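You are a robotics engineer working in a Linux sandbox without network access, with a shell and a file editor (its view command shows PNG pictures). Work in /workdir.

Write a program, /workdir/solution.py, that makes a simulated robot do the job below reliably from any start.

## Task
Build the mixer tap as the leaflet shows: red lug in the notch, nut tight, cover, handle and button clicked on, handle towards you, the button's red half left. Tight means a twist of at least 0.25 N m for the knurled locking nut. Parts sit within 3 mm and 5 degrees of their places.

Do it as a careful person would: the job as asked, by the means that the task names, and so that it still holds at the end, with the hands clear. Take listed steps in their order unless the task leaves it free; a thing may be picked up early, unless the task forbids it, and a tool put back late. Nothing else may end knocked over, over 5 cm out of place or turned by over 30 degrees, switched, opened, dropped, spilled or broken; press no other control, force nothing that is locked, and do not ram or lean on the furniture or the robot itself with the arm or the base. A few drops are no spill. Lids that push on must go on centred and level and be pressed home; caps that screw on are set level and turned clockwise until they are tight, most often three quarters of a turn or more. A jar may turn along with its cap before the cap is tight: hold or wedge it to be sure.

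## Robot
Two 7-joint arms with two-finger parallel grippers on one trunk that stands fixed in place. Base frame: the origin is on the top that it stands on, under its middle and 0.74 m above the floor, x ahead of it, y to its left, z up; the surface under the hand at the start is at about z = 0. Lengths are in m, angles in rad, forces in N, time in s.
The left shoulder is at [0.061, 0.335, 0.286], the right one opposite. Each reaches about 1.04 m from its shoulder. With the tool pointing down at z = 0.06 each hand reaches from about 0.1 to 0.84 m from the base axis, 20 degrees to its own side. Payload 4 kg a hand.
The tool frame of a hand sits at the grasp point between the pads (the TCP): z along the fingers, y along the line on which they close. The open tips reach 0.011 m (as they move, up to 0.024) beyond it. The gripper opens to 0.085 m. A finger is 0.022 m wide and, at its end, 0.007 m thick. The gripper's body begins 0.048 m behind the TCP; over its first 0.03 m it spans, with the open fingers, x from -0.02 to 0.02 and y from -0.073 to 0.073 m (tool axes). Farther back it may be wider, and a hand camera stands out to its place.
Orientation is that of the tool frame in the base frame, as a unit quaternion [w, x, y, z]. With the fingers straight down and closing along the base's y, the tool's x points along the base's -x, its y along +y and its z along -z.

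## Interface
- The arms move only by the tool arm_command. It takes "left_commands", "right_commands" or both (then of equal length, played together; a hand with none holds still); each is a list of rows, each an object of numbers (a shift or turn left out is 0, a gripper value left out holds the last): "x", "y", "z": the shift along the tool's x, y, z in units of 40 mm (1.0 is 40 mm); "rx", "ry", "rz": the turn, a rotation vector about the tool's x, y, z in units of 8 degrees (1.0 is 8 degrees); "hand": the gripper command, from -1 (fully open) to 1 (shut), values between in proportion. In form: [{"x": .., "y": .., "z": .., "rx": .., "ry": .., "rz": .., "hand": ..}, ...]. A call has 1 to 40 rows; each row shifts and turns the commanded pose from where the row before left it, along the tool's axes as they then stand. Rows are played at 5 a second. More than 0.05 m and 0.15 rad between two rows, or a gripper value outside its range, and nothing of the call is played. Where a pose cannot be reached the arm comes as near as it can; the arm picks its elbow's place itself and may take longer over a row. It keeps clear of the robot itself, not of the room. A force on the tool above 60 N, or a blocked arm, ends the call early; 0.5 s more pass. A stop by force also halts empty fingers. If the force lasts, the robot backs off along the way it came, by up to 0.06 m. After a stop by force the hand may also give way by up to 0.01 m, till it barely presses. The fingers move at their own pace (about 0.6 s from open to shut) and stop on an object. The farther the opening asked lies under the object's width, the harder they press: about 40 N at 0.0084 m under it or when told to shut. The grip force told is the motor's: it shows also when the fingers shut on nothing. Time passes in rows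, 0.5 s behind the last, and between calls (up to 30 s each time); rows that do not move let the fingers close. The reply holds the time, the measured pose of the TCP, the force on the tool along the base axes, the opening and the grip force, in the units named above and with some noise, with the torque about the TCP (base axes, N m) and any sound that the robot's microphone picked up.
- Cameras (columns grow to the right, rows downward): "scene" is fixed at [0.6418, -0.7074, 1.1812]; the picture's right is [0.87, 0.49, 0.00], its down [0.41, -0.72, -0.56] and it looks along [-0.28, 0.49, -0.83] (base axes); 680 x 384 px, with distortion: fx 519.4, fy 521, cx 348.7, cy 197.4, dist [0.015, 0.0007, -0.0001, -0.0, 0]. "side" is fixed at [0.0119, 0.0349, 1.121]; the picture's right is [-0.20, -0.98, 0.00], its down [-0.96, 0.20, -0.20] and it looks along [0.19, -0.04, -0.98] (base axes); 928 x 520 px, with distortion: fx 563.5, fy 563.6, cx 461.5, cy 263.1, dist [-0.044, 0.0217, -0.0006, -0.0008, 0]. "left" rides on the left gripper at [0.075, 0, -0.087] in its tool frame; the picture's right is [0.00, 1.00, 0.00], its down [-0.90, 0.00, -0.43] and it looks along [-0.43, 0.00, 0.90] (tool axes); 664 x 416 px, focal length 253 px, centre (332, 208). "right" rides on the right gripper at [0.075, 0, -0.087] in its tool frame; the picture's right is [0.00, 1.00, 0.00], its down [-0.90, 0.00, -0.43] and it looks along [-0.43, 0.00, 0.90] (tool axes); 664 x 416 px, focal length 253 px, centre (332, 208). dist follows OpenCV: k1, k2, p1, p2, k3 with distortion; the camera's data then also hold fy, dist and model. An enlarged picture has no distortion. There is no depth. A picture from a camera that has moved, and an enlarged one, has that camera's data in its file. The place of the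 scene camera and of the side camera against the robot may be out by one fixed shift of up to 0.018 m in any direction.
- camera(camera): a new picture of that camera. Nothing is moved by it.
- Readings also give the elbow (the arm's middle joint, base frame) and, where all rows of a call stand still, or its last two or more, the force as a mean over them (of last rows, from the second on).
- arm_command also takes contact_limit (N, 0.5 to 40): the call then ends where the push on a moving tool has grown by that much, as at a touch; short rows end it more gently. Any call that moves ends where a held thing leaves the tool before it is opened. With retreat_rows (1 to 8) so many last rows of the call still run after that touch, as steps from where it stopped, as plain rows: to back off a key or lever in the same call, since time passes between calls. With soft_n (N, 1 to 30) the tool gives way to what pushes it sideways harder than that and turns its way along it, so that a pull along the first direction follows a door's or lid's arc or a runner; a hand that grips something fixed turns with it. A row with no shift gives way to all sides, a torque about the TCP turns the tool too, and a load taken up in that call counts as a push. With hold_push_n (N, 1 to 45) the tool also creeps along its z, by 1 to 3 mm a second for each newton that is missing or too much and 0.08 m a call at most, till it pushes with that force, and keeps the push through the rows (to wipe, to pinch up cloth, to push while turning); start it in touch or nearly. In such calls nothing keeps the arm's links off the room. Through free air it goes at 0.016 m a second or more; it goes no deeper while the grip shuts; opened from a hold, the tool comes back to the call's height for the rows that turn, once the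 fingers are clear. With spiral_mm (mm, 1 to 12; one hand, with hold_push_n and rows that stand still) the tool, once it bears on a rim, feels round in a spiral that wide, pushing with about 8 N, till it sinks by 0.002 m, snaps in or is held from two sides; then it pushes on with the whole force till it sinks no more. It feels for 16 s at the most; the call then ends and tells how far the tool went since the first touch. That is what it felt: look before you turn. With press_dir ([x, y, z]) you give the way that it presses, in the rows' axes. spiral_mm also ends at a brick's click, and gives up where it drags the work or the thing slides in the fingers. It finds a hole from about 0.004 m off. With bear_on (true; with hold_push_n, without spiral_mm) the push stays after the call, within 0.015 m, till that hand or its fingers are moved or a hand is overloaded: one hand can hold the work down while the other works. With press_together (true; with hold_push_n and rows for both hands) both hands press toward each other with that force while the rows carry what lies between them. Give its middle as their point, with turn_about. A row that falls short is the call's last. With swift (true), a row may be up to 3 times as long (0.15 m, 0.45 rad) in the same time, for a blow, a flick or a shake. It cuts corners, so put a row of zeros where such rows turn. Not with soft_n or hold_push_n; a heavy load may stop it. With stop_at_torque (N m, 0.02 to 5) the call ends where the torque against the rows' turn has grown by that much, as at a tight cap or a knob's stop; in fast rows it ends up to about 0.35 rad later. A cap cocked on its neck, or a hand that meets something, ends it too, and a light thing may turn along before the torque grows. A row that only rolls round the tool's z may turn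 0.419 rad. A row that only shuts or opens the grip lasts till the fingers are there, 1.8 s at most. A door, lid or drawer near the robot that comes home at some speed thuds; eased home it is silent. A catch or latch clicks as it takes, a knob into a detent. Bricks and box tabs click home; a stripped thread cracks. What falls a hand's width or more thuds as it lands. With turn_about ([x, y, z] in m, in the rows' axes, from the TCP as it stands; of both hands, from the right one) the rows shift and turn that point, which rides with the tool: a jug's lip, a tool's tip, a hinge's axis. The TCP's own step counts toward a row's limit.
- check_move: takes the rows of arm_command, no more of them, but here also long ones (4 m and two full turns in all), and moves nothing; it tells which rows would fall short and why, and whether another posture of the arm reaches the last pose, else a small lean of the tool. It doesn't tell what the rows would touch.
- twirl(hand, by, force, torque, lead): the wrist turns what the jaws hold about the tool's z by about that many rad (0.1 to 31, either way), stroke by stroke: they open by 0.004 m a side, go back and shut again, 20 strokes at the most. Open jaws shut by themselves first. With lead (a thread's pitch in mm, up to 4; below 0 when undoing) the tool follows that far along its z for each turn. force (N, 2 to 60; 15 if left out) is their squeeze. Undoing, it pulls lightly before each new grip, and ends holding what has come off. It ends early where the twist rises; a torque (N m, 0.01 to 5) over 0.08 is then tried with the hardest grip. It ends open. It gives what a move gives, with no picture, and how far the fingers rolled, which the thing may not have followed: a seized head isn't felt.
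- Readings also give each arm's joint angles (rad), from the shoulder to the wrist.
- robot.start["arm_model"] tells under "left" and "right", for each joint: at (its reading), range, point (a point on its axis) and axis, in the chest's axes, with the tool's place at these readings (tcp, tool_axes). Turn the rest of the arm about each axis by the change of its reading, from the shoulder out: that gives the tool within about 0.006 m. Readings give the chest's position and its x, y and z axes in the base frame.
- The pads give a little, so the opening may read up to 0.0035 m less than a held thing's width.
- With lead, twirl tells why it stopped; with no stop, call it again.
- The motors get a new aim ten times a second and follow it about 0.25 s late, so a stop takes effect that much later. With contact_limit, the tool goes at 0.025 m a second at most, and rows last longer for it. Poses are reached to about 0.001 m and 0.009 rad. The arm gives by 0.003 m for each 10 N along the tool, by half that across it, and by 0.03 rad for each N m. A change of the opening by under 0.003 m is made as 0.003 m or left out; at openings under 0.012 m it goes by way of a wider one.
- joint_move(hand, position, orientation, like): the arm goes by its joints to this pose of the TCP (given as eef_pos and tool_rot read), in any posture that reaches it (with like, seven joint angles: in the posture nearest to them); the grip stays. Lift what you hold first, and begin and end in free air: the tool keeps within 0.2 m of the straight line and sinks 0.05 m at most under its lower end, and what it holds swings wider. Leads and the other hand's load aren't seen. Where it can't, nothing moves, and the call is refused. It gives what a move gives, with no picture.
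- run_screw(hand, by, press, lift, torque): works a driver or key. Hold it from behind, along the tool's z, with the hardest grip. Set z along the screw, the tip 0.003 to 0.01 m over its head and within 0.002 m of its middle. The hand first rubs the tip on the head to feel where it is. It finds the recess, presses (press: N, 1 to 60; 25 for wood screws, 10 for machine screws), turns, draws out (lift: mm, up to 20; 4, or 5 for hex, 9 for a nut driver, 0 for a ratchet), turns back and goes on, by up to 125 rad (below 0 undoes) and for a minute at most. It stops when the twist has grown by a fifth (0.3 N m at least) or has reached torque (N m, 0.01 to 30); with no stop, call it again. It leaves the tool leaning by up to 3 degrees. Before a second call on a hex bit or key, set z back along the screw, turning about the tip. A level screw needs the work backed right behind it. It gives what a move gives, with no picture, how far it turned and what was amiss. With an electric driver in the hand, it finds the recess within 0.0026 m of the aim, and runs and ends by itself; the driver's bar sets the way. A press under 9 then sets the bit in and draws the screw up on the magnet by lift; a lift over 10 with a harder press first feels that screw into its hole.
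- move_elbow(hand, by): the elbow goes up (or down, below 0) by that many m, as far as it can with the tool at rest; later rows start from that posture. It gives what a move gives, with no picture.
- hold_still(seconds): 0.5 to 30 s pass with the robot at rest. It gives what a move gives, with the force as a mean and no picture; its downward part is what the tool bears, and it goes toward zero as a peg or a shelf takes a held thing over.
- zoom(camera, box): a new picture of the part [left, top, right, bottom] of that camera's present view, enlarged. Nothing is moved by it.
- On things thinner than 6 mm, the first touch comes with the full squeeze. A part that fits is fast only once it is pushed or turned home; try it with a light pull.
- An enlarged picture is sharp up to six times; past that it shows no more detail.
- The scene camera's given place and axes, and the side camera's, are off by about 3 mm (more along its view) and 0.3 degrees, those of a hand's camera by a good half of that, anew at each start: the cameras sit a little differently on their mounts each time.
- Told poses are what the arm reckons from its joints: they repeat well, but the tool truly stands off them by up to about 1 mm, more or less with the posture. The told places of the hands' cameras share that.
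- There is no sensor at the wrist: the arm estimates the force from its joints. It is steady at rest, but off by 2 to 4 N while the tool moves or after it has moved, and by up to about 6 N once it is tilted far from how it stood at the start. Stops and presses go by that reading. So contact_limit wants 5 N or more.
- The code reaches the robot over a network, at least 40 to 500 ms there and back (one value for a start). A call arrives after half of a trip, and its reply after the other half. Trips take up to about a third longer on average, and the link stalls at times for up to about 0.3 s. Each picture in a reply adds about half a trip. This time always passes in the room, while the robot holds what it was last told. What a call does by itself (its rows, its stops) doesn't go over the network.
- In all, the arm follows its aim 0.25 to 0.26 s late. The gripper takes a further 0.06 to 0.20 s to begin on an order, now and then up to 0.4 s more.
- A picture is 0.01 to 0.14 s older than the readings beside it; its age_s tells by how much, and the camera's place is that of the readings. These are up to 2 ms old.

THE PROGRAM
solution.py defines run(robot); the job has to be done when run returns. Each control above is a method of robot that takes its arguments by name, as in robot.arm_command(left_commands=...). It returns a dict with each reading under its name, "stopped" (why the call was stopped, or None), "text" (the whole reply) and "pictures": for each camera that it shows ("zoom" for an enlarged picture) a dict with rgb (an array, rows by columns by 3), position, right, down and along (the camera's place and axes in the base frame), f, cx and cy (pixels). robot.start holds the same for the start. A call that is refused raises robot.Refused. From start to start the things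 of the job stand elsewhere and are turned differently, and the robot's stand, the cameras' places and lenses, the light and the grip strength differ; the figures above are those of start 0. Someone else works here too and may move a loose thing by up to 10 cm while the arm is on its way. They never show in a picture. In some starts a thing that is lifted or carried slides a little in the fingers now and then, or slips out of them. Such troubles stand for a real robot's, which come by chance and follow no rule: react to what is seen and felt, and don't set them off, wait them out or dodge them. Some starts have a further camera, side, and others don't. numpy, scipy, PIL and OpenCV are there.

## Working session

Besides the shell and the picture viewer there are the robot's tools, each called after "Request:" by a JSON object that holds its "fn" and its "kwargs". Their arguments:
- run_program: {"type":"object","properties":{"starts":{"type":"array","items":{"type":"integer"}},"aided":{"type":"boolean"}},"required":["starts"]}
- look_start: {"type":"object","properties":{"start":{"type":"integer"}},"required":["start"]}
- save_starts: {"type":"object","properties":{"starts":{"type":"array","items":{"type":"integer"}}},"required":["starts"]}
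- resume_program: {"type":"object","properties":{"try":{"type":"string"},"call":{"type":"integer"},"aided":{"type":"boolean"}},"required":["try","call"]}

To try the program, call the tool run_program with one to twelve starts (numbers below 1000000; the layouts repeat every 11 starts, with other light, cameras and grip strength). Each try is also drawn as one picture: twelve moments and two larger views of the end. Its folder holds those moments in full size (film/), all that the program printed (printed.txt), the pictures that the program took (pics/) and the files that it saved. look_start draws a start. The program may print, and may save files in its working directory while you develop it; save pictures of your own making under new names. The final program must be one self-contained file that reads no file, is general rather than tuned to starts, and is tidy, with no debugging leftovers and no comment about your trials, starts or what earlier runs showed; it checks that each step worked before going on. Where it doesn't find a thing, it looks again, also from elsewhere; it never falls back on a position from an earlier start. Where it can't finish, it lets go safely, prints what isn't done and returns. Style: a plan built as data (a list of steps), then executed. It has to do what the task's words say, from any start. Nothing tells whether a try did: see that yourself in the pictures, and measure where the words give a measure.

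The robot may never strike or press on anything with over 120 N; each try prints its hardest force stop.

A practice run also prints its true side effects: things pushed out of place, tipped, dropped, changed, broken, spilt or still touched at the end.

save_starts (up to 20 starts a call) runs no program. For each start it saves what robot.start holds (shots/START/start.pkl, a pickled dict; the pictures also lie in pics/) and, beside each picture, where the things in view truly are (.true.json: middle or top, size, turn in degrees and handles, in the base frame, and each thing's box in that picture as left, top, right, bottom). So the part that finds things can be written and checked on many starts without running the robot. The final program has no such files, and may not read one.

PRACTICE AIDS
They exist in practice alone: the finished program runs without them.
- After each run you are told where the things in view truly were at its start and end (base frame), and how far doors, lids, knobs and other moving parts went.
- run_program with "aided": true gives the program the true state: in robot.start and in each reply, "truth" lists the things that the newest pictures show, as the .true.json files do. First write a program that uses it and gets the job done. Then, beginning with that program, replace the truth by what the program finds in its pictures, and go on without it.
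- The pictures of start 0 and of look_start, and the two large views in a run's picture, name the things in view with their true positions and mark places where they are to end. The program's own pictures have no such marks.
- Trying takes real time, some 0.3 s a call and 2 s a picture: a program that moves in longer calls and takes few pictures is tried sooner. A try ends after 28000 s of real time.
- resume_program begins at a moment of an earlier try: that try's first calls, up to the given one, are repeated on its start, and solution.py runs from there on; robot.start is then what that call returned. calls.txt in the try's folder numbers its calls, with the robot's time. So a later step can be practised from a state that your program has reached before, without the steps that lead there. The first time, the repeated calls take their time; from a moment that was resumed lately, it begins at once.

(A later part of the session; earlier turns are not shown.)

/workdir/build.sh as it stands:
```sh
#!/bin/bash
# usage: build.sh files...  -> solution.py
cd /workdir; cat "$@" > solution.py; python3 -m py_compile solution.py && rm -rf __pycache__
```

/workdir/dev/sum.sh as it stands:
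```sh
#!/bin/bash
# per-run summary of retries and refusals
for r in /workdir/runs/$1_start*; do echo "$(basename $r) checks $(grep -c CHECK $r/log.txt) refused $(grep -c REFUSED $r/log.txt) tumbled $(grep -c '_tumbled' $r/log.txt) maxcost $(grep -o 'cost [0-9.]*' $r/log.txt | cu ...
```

Request:
{"fn": "run_program", "kwargs": {"starts": [102,103,104,105,106,107,108,109,110]}}

```text
start 102: the program ran to its end; ended at 660 s after 378 calls; force stops 0; side effects: none; picture: runs/072_start102/film.png
truly, at the start (base frame, m): base gasket middle [0.139, 0.23, 0.016], turned -74.0 degrees; plinth ring middle [0.397, 0.176, 0.007], turned -11.0 degrees; slide ring middle [0.163, 0.148, 0.016], turned -74.0 degrees; swivel spout middle [0.17, -0.101, 0.036], turned 37.0 degrees; slide ring middle [0.187, 0.065, 0.016], turned -74.0 degrees; valve cartridge middle [0.366, -0.124, 0.036], turned 90.0 degrees; knurled locking nut middle [0.433, 0.277, 0.008], turned 148.0 degrees; dome cover middle [0.415, -0.37, 0.012], turned -163.0 degrees; tap handle middle [0.293, -0.286, 0.017], turned -90.0 degrees; hot and cold button middle [0.393, -0.281, 0.006], turned 3.0 degrees; mixer tap leaflet middle [0.572, -0.181, 0.133], turned -91.0 degrees; tap carton middle [0.63, 0.37, 0.035], turned -86.0 degrees; ring rest middle [0.163, 0.148, 0.007], turned -74.0 degrees
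truly, at the end (base frame, m): base gasket middle [0.256, -0.1, 0.032], turned -46.0 degrees; plinth ring middle [0.255, -0.1, 0.041], turned -40.0 degrees; slide ring middle [0.255, -0.1, 0.105], turned -133.0 degrees; swivel spout middle [0.177, -0.099, 0.086], turned -91.0 degrees; slide ring middle [0.255, -0.1, 0.049], turned -62.0 degrees; valve cartridge middle [0.253, -0.101, 0.116], turned -90.0 degrees; knurled locking nut middle [0.255, -0.1, 0.115], turned 127.0 degrees; dome cover middle [0.255, -0.1, 0.12], turned -118.0 degrees; tap handle middle [0.221, -0.101, 0.153], turned -90.0 degrees; hot and cold button middle [0.255, -0.101, 0.164], turned -90.0 degrees; ring rest middle [0.163, 0.147, 0.007], turned -73.0 degrees; mixer tap leaflet middle [0.572, -0.181, 0.133], turned -91.0 degrees; prop block middle [0.225, -0.423, 0.017], turned -90.0 degrees
The tap is built.

start 103: the program ran to its end; ended at 692 s after 411 calls; force stops 0; side effects: none; picture: runs/072_start103/film.png
truly, at the start (base frame, m): base gasket middle [0.201, 0.278, 0.016], turned -93.0 degrees; plinth ring middle [-0.029, 0.094, 0.007], turned -91.0 degrees; slide ring middle [0.195, 0.192, 0.016], turned -93.0 degrees; swivel spout middle [0.263, -0.058, 0.037], turned -156.0 degrees; slide ring middle [0.19, 0.106, 0.016], turned -93.0 degrees; valve cartridge middle [0.248, 0.391, 0.036], turned 154.0 degrees; knurled locking nut middle [0.403, 0.224, 0.008], turned 101.0 degrees; dome cover middle [0.354, -0.421, 0.012], turned 2.0 degrees; tap handle middle [0.21, -0.241, 0.017], turned 87.0 degrees; hot and cold button middle [0.285, -0.325, 0.006], turned -10.0 degrees; mixer tap leaflet middle [0.51, -0.047, 0.133], turned -86.0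 degrees; tap carton middle [0.58, 0.42, 0.035], turned -86.0 degrees; ring rest middle [0.195, 0.192, 0.007], turned -93.0 degrees
truly, at the end (base frame, m): base gasket middle [0.206, -0.05, 0.032], turned -21.0 degrees; plinth ring middle [0.205, -0.05, 0.041], turned -135.0 degrees; slide ring middle [0.205, -0.05, 0.05], turned -149.0 degrees; swivel spout middle [0.127, -0.051, 0.086], turned -89.0 degrees; slide ring middle [0.205, -0.05, 0.105], turned -76.0 degrees; valve cartridge middle [0.203, -0.049, 0.116], turned -90.0 degrees; knurled locking nut middle [0.205, -0.05, 0.115], turned 32.0 degrees; dome cover middle [0.205, -0.05, 0.12], turned 46.0 degrees; tap handle middle [0.17, -0.05, 0.153], turned -89.0 degrees; hot and cold button middle [0.205, -0.049, 0.164], turned -90.0 degrees; mixer tap leaflet middle [0.51, -0.047, 0.133], turned -86.0 degrees; prop block middle [0.175, -0.373, 0.017], turned -90.0 degrees; ring rest middle [0.194, 0.192, 0.007], turned -93.0 degrees
The tap is built.

start 104: the program ran to its end; ended at 668 s after 379 calls; force stops 0; side effects: none; picture: runs/072_start104/film.png
truly, at the start (base frame, m): base gasket middle [0.225, 0.331, 0.016], turned -90.0 degrees; plinth ring middle [0.122, 0.163, 0.007], turned -150.0 degrees; slide ring middle [0.225, 0.245, 0.016], turned -90.0 degrees; swivel spout middle [0.088, -0.219, 0.025], turned -104.0 degrees; slide ring middle [0.225, 0.159, 0.016], turned -90.0 degrees; valve cartridge middle [0.473, 0.393, 0.036], turned 137.0 degrees; knurled locking nut middle [0.322, 0.16, 0.008], turned -77.0 degrees; dome cover middle [0.316, -0.38, 0.012], turned -51.0 degrees; tap handle middle [0.37, -0.1, 0.017], turned -78.0 degrees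; hot and cold button middle [0.351, -0.183, 0.006], turned -51.0 degrees; mixer tap leaflet middle [0.564, 0.075, 0.133], turned -86.0 degrees; ring rest middle [0.225, 0.245, 0.007], turned -90.0 degrees; tap carton middle [0.63, 0.47, 0.035], turned -86.0 degrees
truly, at the end (base frame, m): base gasket middle [0.255, 0.0, 0.032], turned -64.0 degrees; plinth ring middle [0.256, 0.0, 0.041], turned -151.0 degrees; slide ring middle [0.255, -0.001, 0.05], turned -125.0 degrees; swivel spout middle [0.177, 0.001, 0.086], turned -91.0 degrees; slide ring middle [0.254, 0.0, 0.105], turned -150.0 degrees; valve cartridge middle [0.253, 0.001, 0.116], turned -90.0 degrees; knurled locking nut middle [0.255, 0.0, 0.115], turned -66.0 degrees; dome cover middle [0.255, 0.0, 0.12], turned 118.0 degrees; tap handle middle [0.221, 0.0, 0.153], turned -89.0 degrees; hot and cold button middle [0.255, 0.001, 0.164], turned -90.0 degrees; mixer tap leaflet middle [0.564, 0.075, 0.133], turned -86.0 degrees; ring rest middle [0.228, 0.246, 0.007], turned -89.0 degrees; prop block middle [0.225, -0.323, 0.017], turned -90.0 degrees
The tap is built.

start 105: the program ran to its end; ended at 756 s after 405 calls; force stops 0; side effects: none; picture: runs/072_start105/film.png
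truly, at the start (base frame, m): base gasket middle [0.169, 0.175, 0.016], turned -112.0 degrees; plinth ring middle [0.399, -0.036, 0.007], turned 57.0 degrees; slide ring middle [0.137, 0.095, 0.016], turned -112.0 degrees; swivel spout middle [0.177, -0.188, 0.036], turned 171.0 degrees; slide ring middle [0.105, 0.015, 0.016], turned -112.0 degrees; valve cartridge middle [0.025, 0.22, 0.036], turned 59.0 degrees; knurled locking nut middle [0.364, 0.298, 0.008], turned -145.0 degrees; dome cover middle [0.434, -0.34, 0.012], turned 90.0 degrees; tap handle middle [0.317, -0.245, 0.017], turned 87.0 degrees; hot and cold button middle [0.366, -0.141, 0.006], turned 46.0 degrees; mixer tap leaflet middle [0.588, 0.049, 0.133], turned -87.0 degrees
truly, at the end (base frame, m): base gasket middle [0.255, -0.049, 0.032], turned 166.0 degrees; plinth ring middle [0.255, -0.05, 0.041], turned 98.0 degrees; slide ring middle [0.256, -0.05, 0.049], turned -167.0 degrees; swivel spout middle [0.177, -0.05, 0.086], turned -90.0 degrees; slide ring middle [0.254, -0.049, 0.105], turned -87.0 degrees; valve cartridge middle [0.254, -0.05, 0.116], turned -90.0 degrees; knurled locking nut middle [0.255, -0.05, 0.115], turned -165.0 degrees; dome cover middle [0.255, -0.05, 0.12], turned 165.0 degrees; tap handle middle [0.221, -0.05, 0.153], turned -89.0 degrees; hot and cold button middle [0.255, -0.05, 0.164], turned -90.0 degrees; ring rest middle [0.138, 0.095, 0.007], turned -112.0 degrees; mixer tap leaflet middle [0.588, 0.049, 0.133], turned -87.0 degrees; prop block middle [0.225, -0.373, 0.017], turned -90.0 degrees
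The tap is built.

start 106: the program ran to its end; ended at 666 s after 383 calls; force stops 0; side effects: none; picture: runs/072_start106/film.png
truly, at the start (base frame, m): base gasket middle [0.404, 0.308, 0.016], turned -118.0 degrees; plinth ring middle [0.132, 0.243, 0.007], turned 76.0 degrees; slide ring middle [0.364, 0.232, 0.016], turned -118.0 degrees; swivel spout middle [-0.072, 0.119, 0.025], turned -33.0 degrees; slide ring middle [0.324, 0.156, 0.016], turned -118.0 degrees; valve cartridge middle [0.446, 0.14, 0.036], turned 169.0 degrees; knurled locking nut middle [0.329, 0.354, 0.008], turned -90.0 degrees; dome cover middle [0.071, -0.191, 0.012], turned -142.0 degrees; tap handle middle [0.238, -0.029, 0.017], turned 165.0 degrees; hot and cold button middle [0.098, -0.09, 0.006], turned 118.0 degrees; mixer tap leaflet middle [0.424, -0.089, 0.133], turned -136.0 degrees; ring rest middle [0.364, 0.232, 0.007], turned -118.0 degrees
truly, at the end (base frame, m): base gasket middle [0.181, 0.102, 0.032], turned 164.0 degrees; plinth ring middle [0.181, 0.102, 0.041], turned 46.0 degrees; slide ring middle [0.181, 0.103, 0.105], turned -119.0 degrees; swivel spout middle [0.125, 0.158, 0.086], turned -135.0 degrees; slide ring middle [0.18, 0.103, 0.049], turned -118.0 degrees; valve cartridge middle [0.18, 0.104, 0.116], turned -135.0 degrees; knurled locking nut middle [0.18, 0.102, 0.115], turned -149.0 degrees; dome cover middle [0.18, 0.102, 0.12], turned -22.0 degrees; tap handle middle [0.156, 0.127, 0.153], turned -134.0 degrees; hot and cold button middle [0.181, 0.103, 0.164], turned -135.0 degrees; ring rest middle [0.366, 0.232, 0.007], turned -119.0 degrees; mixer tap leaflet middle [0.424, -0.089, 0.133], turned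 -136.0 degrees; hose carton middle [0.12, -0.502, 0.025], turned -140.0 degrees; prop block middle [-0.069, -0.105, 0.017], turned -135.0 degrees
The tap is built.

start 107: the program ran to its end; ended at 744 s after 429 calls; force stops 0; side effects: none; picture: runs/072_start107/film.png
truly, at the start (base frame, m): base gasket middle [0.214, 0.234, 0.016], turned -91.0 degrees; plinth ring middle [0.412, 0.079, 0.007], turned 0.0 degrees; slide ring middle [0.213, 0.148, 0.016], turned -91.0 degrees; swivel spout middle [0.082, -0.157, 0.025], turned -178.0 degrees; slide ring middle [0.212, 0.062, 0.016], turned -91.0 degrees; valve cartridge middle [0.294, 0.062, 0.036], turned 72.0 degrees; knurled locking nut middle [0.147, -0.017, 0.008], turned 103.0 degrees; dome cover middle [0.278, -0.322, 0.012], turned -118.0 degrees; tap handle middle [0.344, -0.195, 0.017], turned -155.0 degrees; hot and cold button middle [0.417, -0.357, 0.006], turned -107.0 degrees; mixer tap leaflet middle [0.588, -0.048, 0.133], turned -82.0 degrees; ring rest middle [0.213, 0.148, 0.007], turned -91.0 degrees; tap carton middle [0.63, 0.37, 0.035], turned -86.0 degrees
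truly, at the end (base frame, m): base gasket middle [0.256, -0.1, 0.032], turned -45.0 degrees; plinth ring middle [0.255, -0.099, 0.041], turned -60.0 degrees; slide ring middle [0.255, -0.1, 0.105], turned -164.0 degrees; swivel spout middle [0.177, -0.102, 0.086], turned -89.0 degrees; slide ring middle [0.255, -0.099, 0.049], turned -122.0 degrees; valve cartridge middle [0.253, -0.099, 0.116], turned -90.0 degrees; knurled locking nut middle [0.255, -0.1, 0.115], turned 105.0 degrees; dome cover middle [0.255, -0.1, 0.12], turned -72.0 degrees; tap handle middle [0.22, -0.099, 0.153], turned -90.0 degrees; hot and cold button middle [0.255, -0.099, 0.164], turned -90.0 degrees; ring rest middle [0.212, 0.148, 0.007], turned -91.0 degrees; mixer tap leaflet middle [0.588, -0.048, 0.133], turned -82.0 degrees; prop block middle [0.225, -0.423, 0.017], turned -90.0 degrees
nut tight: the part slipped out of the fingers
The tap is built.

start 108: the program ran to its end; ended at 790 s after 385 calls; force stops 0; side effects: none; picture: runs/072_start108/film.png
truly, at the start (base frame, m): base gasket middle [0.17, 0.272, 0.016], turned -77.0 degrees; plinth ring middle [0.114, -0.091, 0.007], turned -124.0 degrees; slide ring middle [0.189, 0.188, 0.016], turned -77.0 degrees; swivel spout middle [0.222, -0.285, 0.025], turned 15.0 degrees; slide ring middle [0.208, 0.104, 0.016], turned -77.0 degrees; valve cartridge middle [0.107, 0.022, 0.036], turned -150.0 degrees; knurled locking nut middle [0.317, 0.183, 0.008], turned 71.0 degrees; dome cover middle [0.411, -0.333, 0.012], turned -119.0 degrees; tap handle middle [0.312, -0.291, 0.017], turned 2.0 degrees; hot and cold button middle [0.367, -0.241, 0.006], turned -15.0 degrees; mixer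 tap leaflet middle [0.503, -0.03, 0.133], turned -87.0 degrees; ring rest middle [0.189, 0.188, 0.007], turned -77.0 degrees; tap carton middle [0.63, 0.37, 0.035], turned -86.0 degrees
truly, at the end (base frame, m): base gasket middle [0.255, -0.1, 0.032], turned -45.0 degrees; plinth ring middle [0.255, -0.1, 0.041], turned -60.0 degrees; slide ring middle [0.254, -0.1, 0.105], turned 150.0 degrees; swivel spout middle [0.177, -0.098, 0.087], turned -92.0 degrees; slide ring middle [0.255, -0.1, 0.049], turned -74.0 degrees; valve cartridge middle [0.253, -0.1, 0.116], turned -90.0 degrees; knurled locking nut middle [0.255, -0.1, 0.115], turned 83.0 degrees; dome cover middle [0.255, -0.1, 0.12], turned -29.0 degrees; tap handle middle [0.221, -0.101, 0.153], turned -89.0 degrees; hot and cold button middle [0.255, -0.1, 0.164], turned -90.0 degrees; mixer tap leaflet middle [0.503, -0.03, 0.133], turned -87.0 degrees; ring rest middle [0.188, 0.187, 0.007], turned -77.0 degrees; prop block middle [0.225, -0.423, 0.017], turned -90.0 degrees
The tap is built.

start 109: the program ran to its end; ended at 733 s after 400 calls; force stops 0; side effects: none; picture: runs/072_start109/film.png
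truly, at the start (base frame, m): base gasket middle [0.255, 0.562, 0.016], turned -59.0 degrees; plinth ring middle [0.407, 0.288, 0.007], turned 74.0 degrees; slide ring middle [0.3, 0.489, 0.016], turned -59.0 degrees; swivel spout middle [0.195, 0.16, 0.036], turned 25.0 degrees; slide ring middle [0.345, 0.416, 0.016], turned -59.0 degrees; valve cartridge middle [0.074, 0.448, 0.036], turned -72.0 degrees; knurled locking nut middle [0.051, 0.224, 0.008], turned 114.0 degrees; dome cover middle [0.289, 0.01, 0.012], turned 171.0 degrees; tap handle middle [0.391, 0.168, 0.017], turned 129.0 degrees; hot and cold button middle [0.419, 0.073, 0.006], turned -150.0 degrees; mixer tap leaflet middle [0.566, 0.233, 0.133], turned -91.0 degrees; tap carton middle [0.63, 0.67, 0.035], turned -86.0 degrees; prop block middle [0.225, -0.123, 0.017], turned -90.0 degrees; ring rest middle [0.3, 0.489, 0.007], turned -59.0 degrees
truly, at the end (base frame, m): base gasket middle [0.255, 0.201, 0.032], turned 128.0 degrees; plinth ring middle [0.255, 0.2, 0.041], turned 62.0 degrees; slide ring middle [0.255, 0.201, 0.105], turned -84.0 degrees; swivel spout middle [0.177, 0.2, 0.086], turned -90.0 degrees; slide ring middle [0.255, 0.2, 0.049], turned -30.0 degrees; valve cartridge middle [0.253, 0.201, 0.116], turned -90.0 degrees; knurled locking nut middle [0.255, 0.2, 0.115], turned 119.0 degrees; dome cover middle [0.255, 0.2, 0.12], turned -128.0 degrees; tap handle middle [0.22, 0.201, 0.153], turned -91.0 degrees; hot and cold button middle [0.255, 0.201, 0.164], turned -90.0 degrees; mixer tap leaflet middle [0.566, 0.233, 0.133], turned -91.0 degrees; ring rest middle [0.301, 0.49, 0.007], turned -59.0 degrees; prop block middle [0.225, -0.123, 0.017], turned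 -90.0 degrees
The tap is built.

start 110: the program ran to its end; ended at 750 s after 409 calls; force stops 0; side effects: none; picture: runs/072_start110/film.png
truly, at the start (base frame, m): base gasket middle [0.3, 0.277, 0.016], turned -103.0 degrees; plinth ring middle [0.454, 0.182, 0.007], turned -124.0 degrees; slide ring middle [0.281, 0.193, 0.016], turned -103.0 degrees; swivel spout middle [0.135, -0.094, 0.025], turned 175.0 degrees; slide ring middle [0.262, 0.109, 0.016], turned -103.0 degrees; valve cartridge middle [0.385, -0.094, 0.036], turned 128.0 degrees; knurled locking nut middle [0.179, 0.221, 0.008], turned -7.0 degrees; dome cover middle [0.334, -0.371, 0.012], turned 140.0 degrees; tap handle middle [0.205, -0.274, 0.017], turned 72.0 degrees; hot and cold button middle [0.342, -0.294, 0.006], turned -140.0 degrees; tap carton middle [0.63, 0.37, 0.035], turned -86.0 degrees; mixer tap leaflet middle [0.596, -0.152, 0.133], turned -97.0 degrees; ring rest middle [0.281, 0.193, 0.007], turned -103.0 degrees
truly, at the end (base frame, m): base gasket middle [0.255, -0.101, 0.032], turned -46.0 degrees; plinth ring middle [0.254, -0.1, 0.041], turned -134.0 degrees; slide ring middle [0.255, -0.1, 0.105], turned -165.0 degrees; swivel spout middle [0.177, -0.101, 0.087], turned -89.0 degrees; slide ring middle [0.255, -0.1, 0.049], turned -120.0 degrees; valve cartridge middle [0.254, -0.1, 0.116], turned -91.0 degrees; knurled locking nut middle [0.255, -0.1, 0.115], turned -101.0 degrees; dome cover middle [0.255, -0.1, 0.12], turned -146.0 degrees; tap handle middle [0.221, -0.101, 0.153], turned -88.0 degrees; hot and cold button middle [0.255, -0.1, 0.164], turned -89.0 degrees; prop block middle [0.225, -0.423, 0.017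], turned -90.0 degrees; mixer tap leaflet middle [0.596, -0.152, 0.133], turned -97.0 degrees; ring rest middle [0.28, 0.193, 0.007], turned -102.0 degrees
The tap is built.
```

```bash
cd /workdir && dev/sum.sh 072; for r in runs/072_start*; do echo $r; grep -A8 "lower to 118.0" $r/log.txt | grep -E "seated|inspect" | head -3; grep -E '^!!' $r/log.txt; done
```

```text
072_start102 checks 0 refused 0 tumbled 0 maxcost 2.14 maxF 4
072_start103 checks 0 refused 0 tumbled 0 maxcost 2.33 maxF 4
072_start104 checks 0 refused 0 tumbled 0 maxcost 2.19 maxF 6
072_start105 checks 0 refused 0 tumbled 0 maxcost 2.20 maxF 5
072_start106 checks 0 refused 0 tumbled 0 maxcost 2.15 maxF 6
072_start107 checks 0 refused 0 tumbled 1 maxcost 2.17 maxF 4
072_start108 checks 0 refused 0 tumbled 0 maxcost 2.18 maxF 4
072_start109 checks 0 refused 0 tumbled 0 maxcost 3.06 maxF 3
072_start110 checks 0 refused 0 tumbled 0 maxcost 2.38 maxF 4
runs/072_start102
    f016_seated_gasket q 0.85 xyz [255.28 -99.94  43.3 ] head -180.0 z [0.  0.1] | d [-0.  -0.3 13.4] 0.1deg
  inspect gasket 13.4 mm 0.0 deg
!! The tap is built.
runs/072_start103
    f016_seated_gasket q 0.82 xyz [204.91 -50.18  30.34] head -179.5 z [-0. -0.] | d [ 0.5 -0.5  0.2] 0.5deg
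  inspect gasket 0.2 mm 0.0 deg
!! The tap is built.
runs/072_start104
    f016_seated_gasket q 0.84 xyz [254.47  -0.02  72.91] head 178.6 z [-12.1  -4.7] | d [ 0.   0.5 42.7] 13.1deg
  inspect gasket 42.7 mm 0.0 deg
!! The tap is built.
runs/072_start105
    f016_seated_gasket q 0.63 xyz [255.47 -50.32  44.01] head 179.2 z [11.8  4.7] | d [ 0.1  0.  14.5] 12.8deg
  inspect gasket 14.5 mm 0.0 deg
!! The tap is built.
runs/072_start106
    f016_seated_gasket q 0.69 xyz [179.23 102.87  29.2 ] head 135.2 z [0.1 0. ] | d [-0.   0.2 -0.9] 0.4deg
  inspect gasket -0.9 mm 0.0 deg
!! The tap is built.
runs/072_start107
    f016_seated_gasket q 0.91 xyz [ 255.16 -100.56   35.91] head -179.3 z [0.  0.1] | d [-0.  -0.2  6.2] 0.5deg
  inspect gasket 6.2 mm 0.0 deg
!! nut tight: the part slipped out of the fingers
!! The tap is built.
runs/072_start108
    f016_seated_gasket q 0.83 xyz [ 255.25 -100.21   30.17] head -179.9 z [-0.  -0.1] | d [ 0.4 -0.6  0.1] 0.2deg
  inspect gasket 0.1 mm 0.0 deg
!! The tap is built.
runs/072_start109
    f016_seated_gasket q 0.82 xyz [254.42 199.55  30.01] head -179.9 z [-0.1 -0.2] | d [-0.2  0.7 -0.3] 0.3deg
  inspect gasket -0.3 mm 0.0 deg
!! The tap is built.
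runs/072_start110
    f016_seated_gasket q 0.84 xyz [255.34 -99.68 110.21] head -179.5 z [-15.5   0.8] | d [ 0.5 -0.3 80. ] 15.7deg
  inspect gasket 80.0 mm 0.0 deg
!! The tap is built.
```

View /workdir/runs/072_start106/film.png

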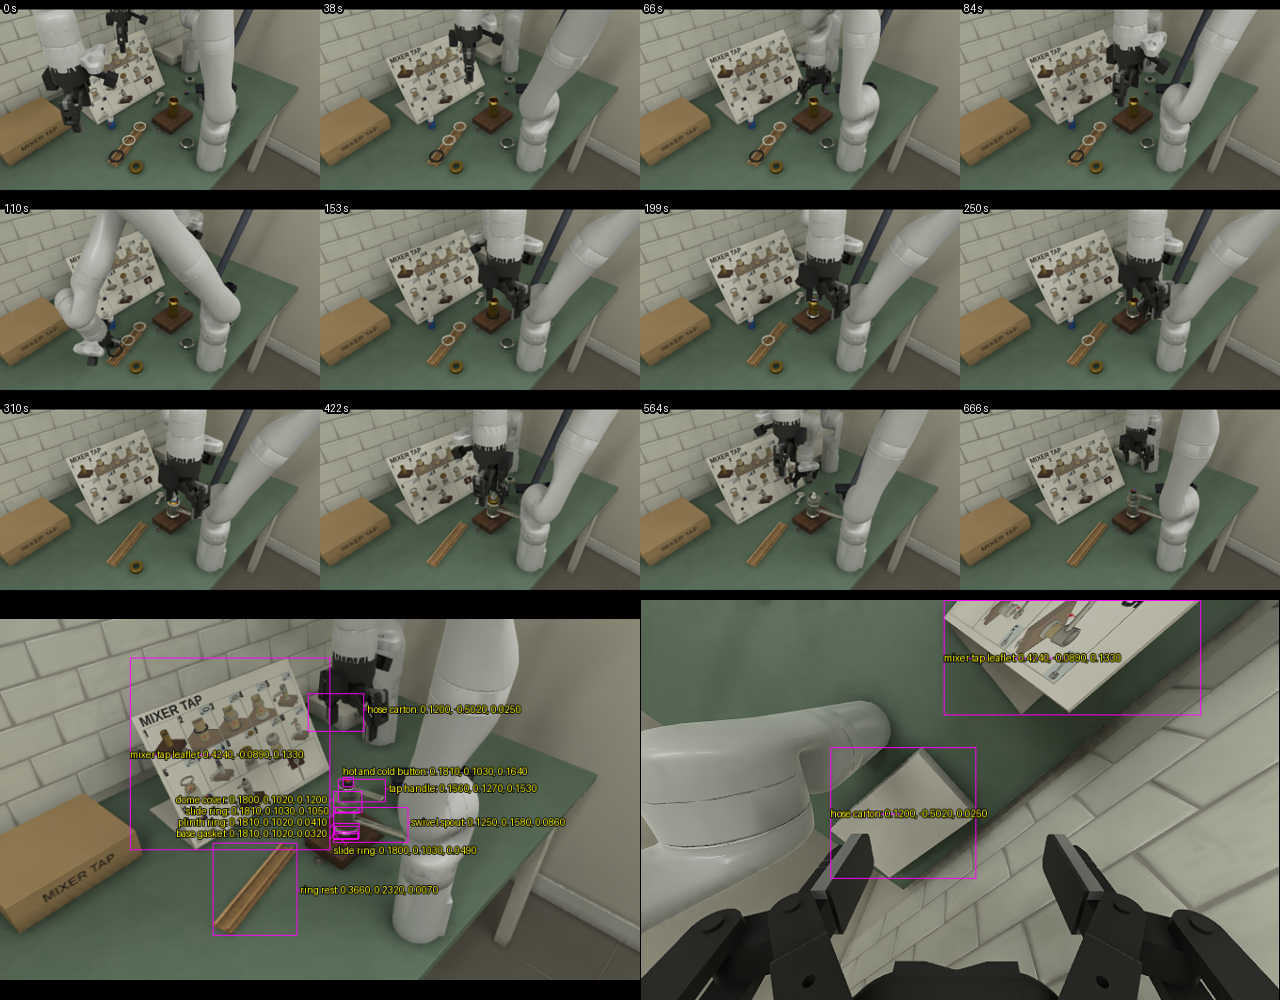

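```bash
cd /workdir && ./build.sh src/[1-9]*.py && cp solution.py my/solution_clean_072.py && python3 -m pyflakes solution.py; wc solution.py; sed -n 1,200p solution.py
```

```text
  2113  12785 106819 solution.py
"""Builds the mixer tap of the leaflet with two arms and their hand cameras.

Poses are 4x4 matrices in the base frame. A part's own frame has its origin in the middle of its
underside, z along its axis and x towards its mark: the lug, the spout's nose, the lever, the red half.
"""
from contextlib import suppress
from dataclasses import dataclass, replace
from functools import cached_property
from itertools import islice, pairwise, product
from operator import attrgetter, itemgetter

import cv2
import numpy as np
from scipy.optimize import least_squares
from scipy.spatial.transform import Rotation

MM = 1e-3
DEG = np.pi / 180
UP = np.array([0.0, 0.0, 1.0])


class Setback(Exception):
    """A move or a check failed; the step may be tried again."""


class Dropped(Setback):
    """The part isn't in the fingers any more."""


class Misplaced(Setback):
    """The part is on the tap, but not in its place."""


class Missing(Setback):
    """A thing wasn't seen from anywhere."""


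# ---------------------------------------------------------------- geometry

def frame(position=(0, 0, 0), rotation=np.eye(3)):
    pose = np.eye(4)
    pose[:3, :3], pose[:3, 3] = rotation, position
    return pose


def twist(six):
    """The pose for a shift (first three values) and a rotation vector (last three)."""
    return frame(six[:3], Rotation.from_rotvec(six[3:]).as_matrix())


def spin(axis, angle):
    """Rotation matrices about axis 0, 1 or 2, for one angle or an array of them."""
    angle = np.asarray(angle, float)
    i, j = (axis + 1) % 3, (axis + 2) % 3
    matrix = np.zeros(angle.shape + (3, 3))
    matrix[..., axis, axis] = 1
    matrix[..., i, i] = matrix[..., j, j] = np.cos(angle)
    matrix[..., j, i], matrix[..., i, j] = np.sin(angle), -np.sin(angle)
    return matrix


def turned(angle, axis=2):
    return frame(rotation=spin(axis, angle))


def raised(pose, height):
    return frame(UP * height) @ pose


def at_least(poses, height):
    lifted = np.array(poses)
    lifted[..., 2, 3] = np.maximum(lifted[..., 2, 3], height)
    return lifted


def carried(pose, points):
    return np.atleast_2d(points) @ np.swapaxes(pose[..., :3, :3], -1, -2) + pose[..., None, :3, 3]


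def unit(vectors):
    return vectors / np.maximum(np.linalg.norm(vectors, axis=-1, keepdims=True), 1e-12)


def wrapped(angle, period=2 * np.pi):
    return (angle + period / 2) % period - period / 2


def heading(pose):
    return np.arctan2(pose[1, 0], pose[0, 0])


def tilt(poses):
    return np.arccos(np.clip(poses[..., 2, 2], -1, 1))


def apart(a, b):
    """Distance and angle between two poses."""
    return np.linalg.norm(a[:3, 3] - b[:3, 3]), Rotation.from_matrix(a[:3, :3].T @ b[:3, :3]).magnitude()


def halfway(a, b):
    return frame((a[:3, 3] + b[:3, 3]) / 2, Rotation.from_matrix([a[:3, :3], b[:3, :3]]).mean().as_matrix())


def circle(radius, height=0.0, count=72):
    angles = np.linspace(0, 2 * np.pi, count, endpoint=False)
    return np.column_stack([radius * np.cos(angles), radius * np.sin(angles), np.full(count, height)])


def hands_down(places, yaws, pitches=0.0):
    """Poses of the tool pointing down, its camera on the side of the yaw; the pitch leans the wrist away from it."""
    rotations = spin(2, yaws) @ np.diag([1.0, -1.0, -1.0]) @ spin(1, pitches)
    poses = np.zeros(np.broadcast_shapes(rotations.shape[:-2], np.shape(places)[:-1]) + (4, 4))
    poses[..., :3, :3], poses[..., :3, 3], poses[..., 3, 3] = rotations, places, 1
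    return poses


def grid(*values):
    """Every combination of the values, one array for each."""
    return [axis.ravel() for axis in np.meshgrid(*values, indexing="ij")]


# ---------------------------------------------------------------- colours

TABLE_COLOUR = np.array([84.0, 100.0, 89.5])


def hues(colours):
    """By how much green outweighs red, and blue (log ratios)."""
    logs = np.log(colours + 4)
    return logs[..., 1] - logs[..., 0], logs[..., 1] - logs[..., 2]


def ramp(values, zero, one):
    return np.clip((values - zero) / (one - zero), 0, 1)


def colour_gain(rgb, otherwise):
    """The gain that gives the green table its standard colour, if enough of it is in the picture."""
    smooth = cv2.GaussianBlur(rgb.astype(np.float32), (0, 0), 1.5)
    a, b = hues(smooth)
    green = (a > 0) & (b > 0) & (a + b > 0.23) & (a + b < 0.6) & (smooth[..., 1] > 45)
    return TABLE_COLOUR / np.median(smooth[green], axis=0) if green.mean() > 0.1 else otherwise


def table(colours):
    a, b = hues(colours)
    return ramp(np.hypot(np.minimum(a - 0.17, (a - 0.17) / 2), (b - 0.11) / 1.5), 0.11, 0.06) * ramp(b, 0.03, 0.06)


def steel(colours):
    a, b = hues(colours)
    return ramp(np.hypot(a, b / 1.5), 0.25, 0.15) * (1 - table(colours)) * (colours[..., 1] > 0)


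def white(colours):
    return steel(colours) * ramp(colours[..., 1], 90, 140)


def black(colours):
    return steel(colours) * ramp(colours[..., 1], 110, 80)


def glare(colours):
    return ramp(colours.min(-1), 130, 170)


def brass(colours):
    a, b = hues(colours)
    return np.maximum(ramp(b, 0.06, 0.2) * ramp(a, 0.12, 0.04), 0.7 * glare(colours))


def yellow(colours):
    return brass(colours) * ramp(hues(colours)[1], 0.5, 0.75)


def wood(colours):
    a, b = hues(colours)
    return ramp(b, 0.04, 0.14) * ramp(a, -0.03, -0.15)


def no_wood(colours):
    return 1 - wood(colours)


def red(colours):
    a, b = hues(colours)
    return ramp(-a - np.maximum(b, 0), 0.1, 0.5)


def blue(colours):
    return ramp(-hues(colours)[1], 0.05, 0.3)


# ---------------------------------------------------------------- pictures and edge fitting

ALL, NEAR, FAR = 0, 0.2, -0.6      # arcs of a circle, by the cosine of their ends' angle from the camera's side
@dataclass(frozen=True)
python3.13: No module named pyflakes
```

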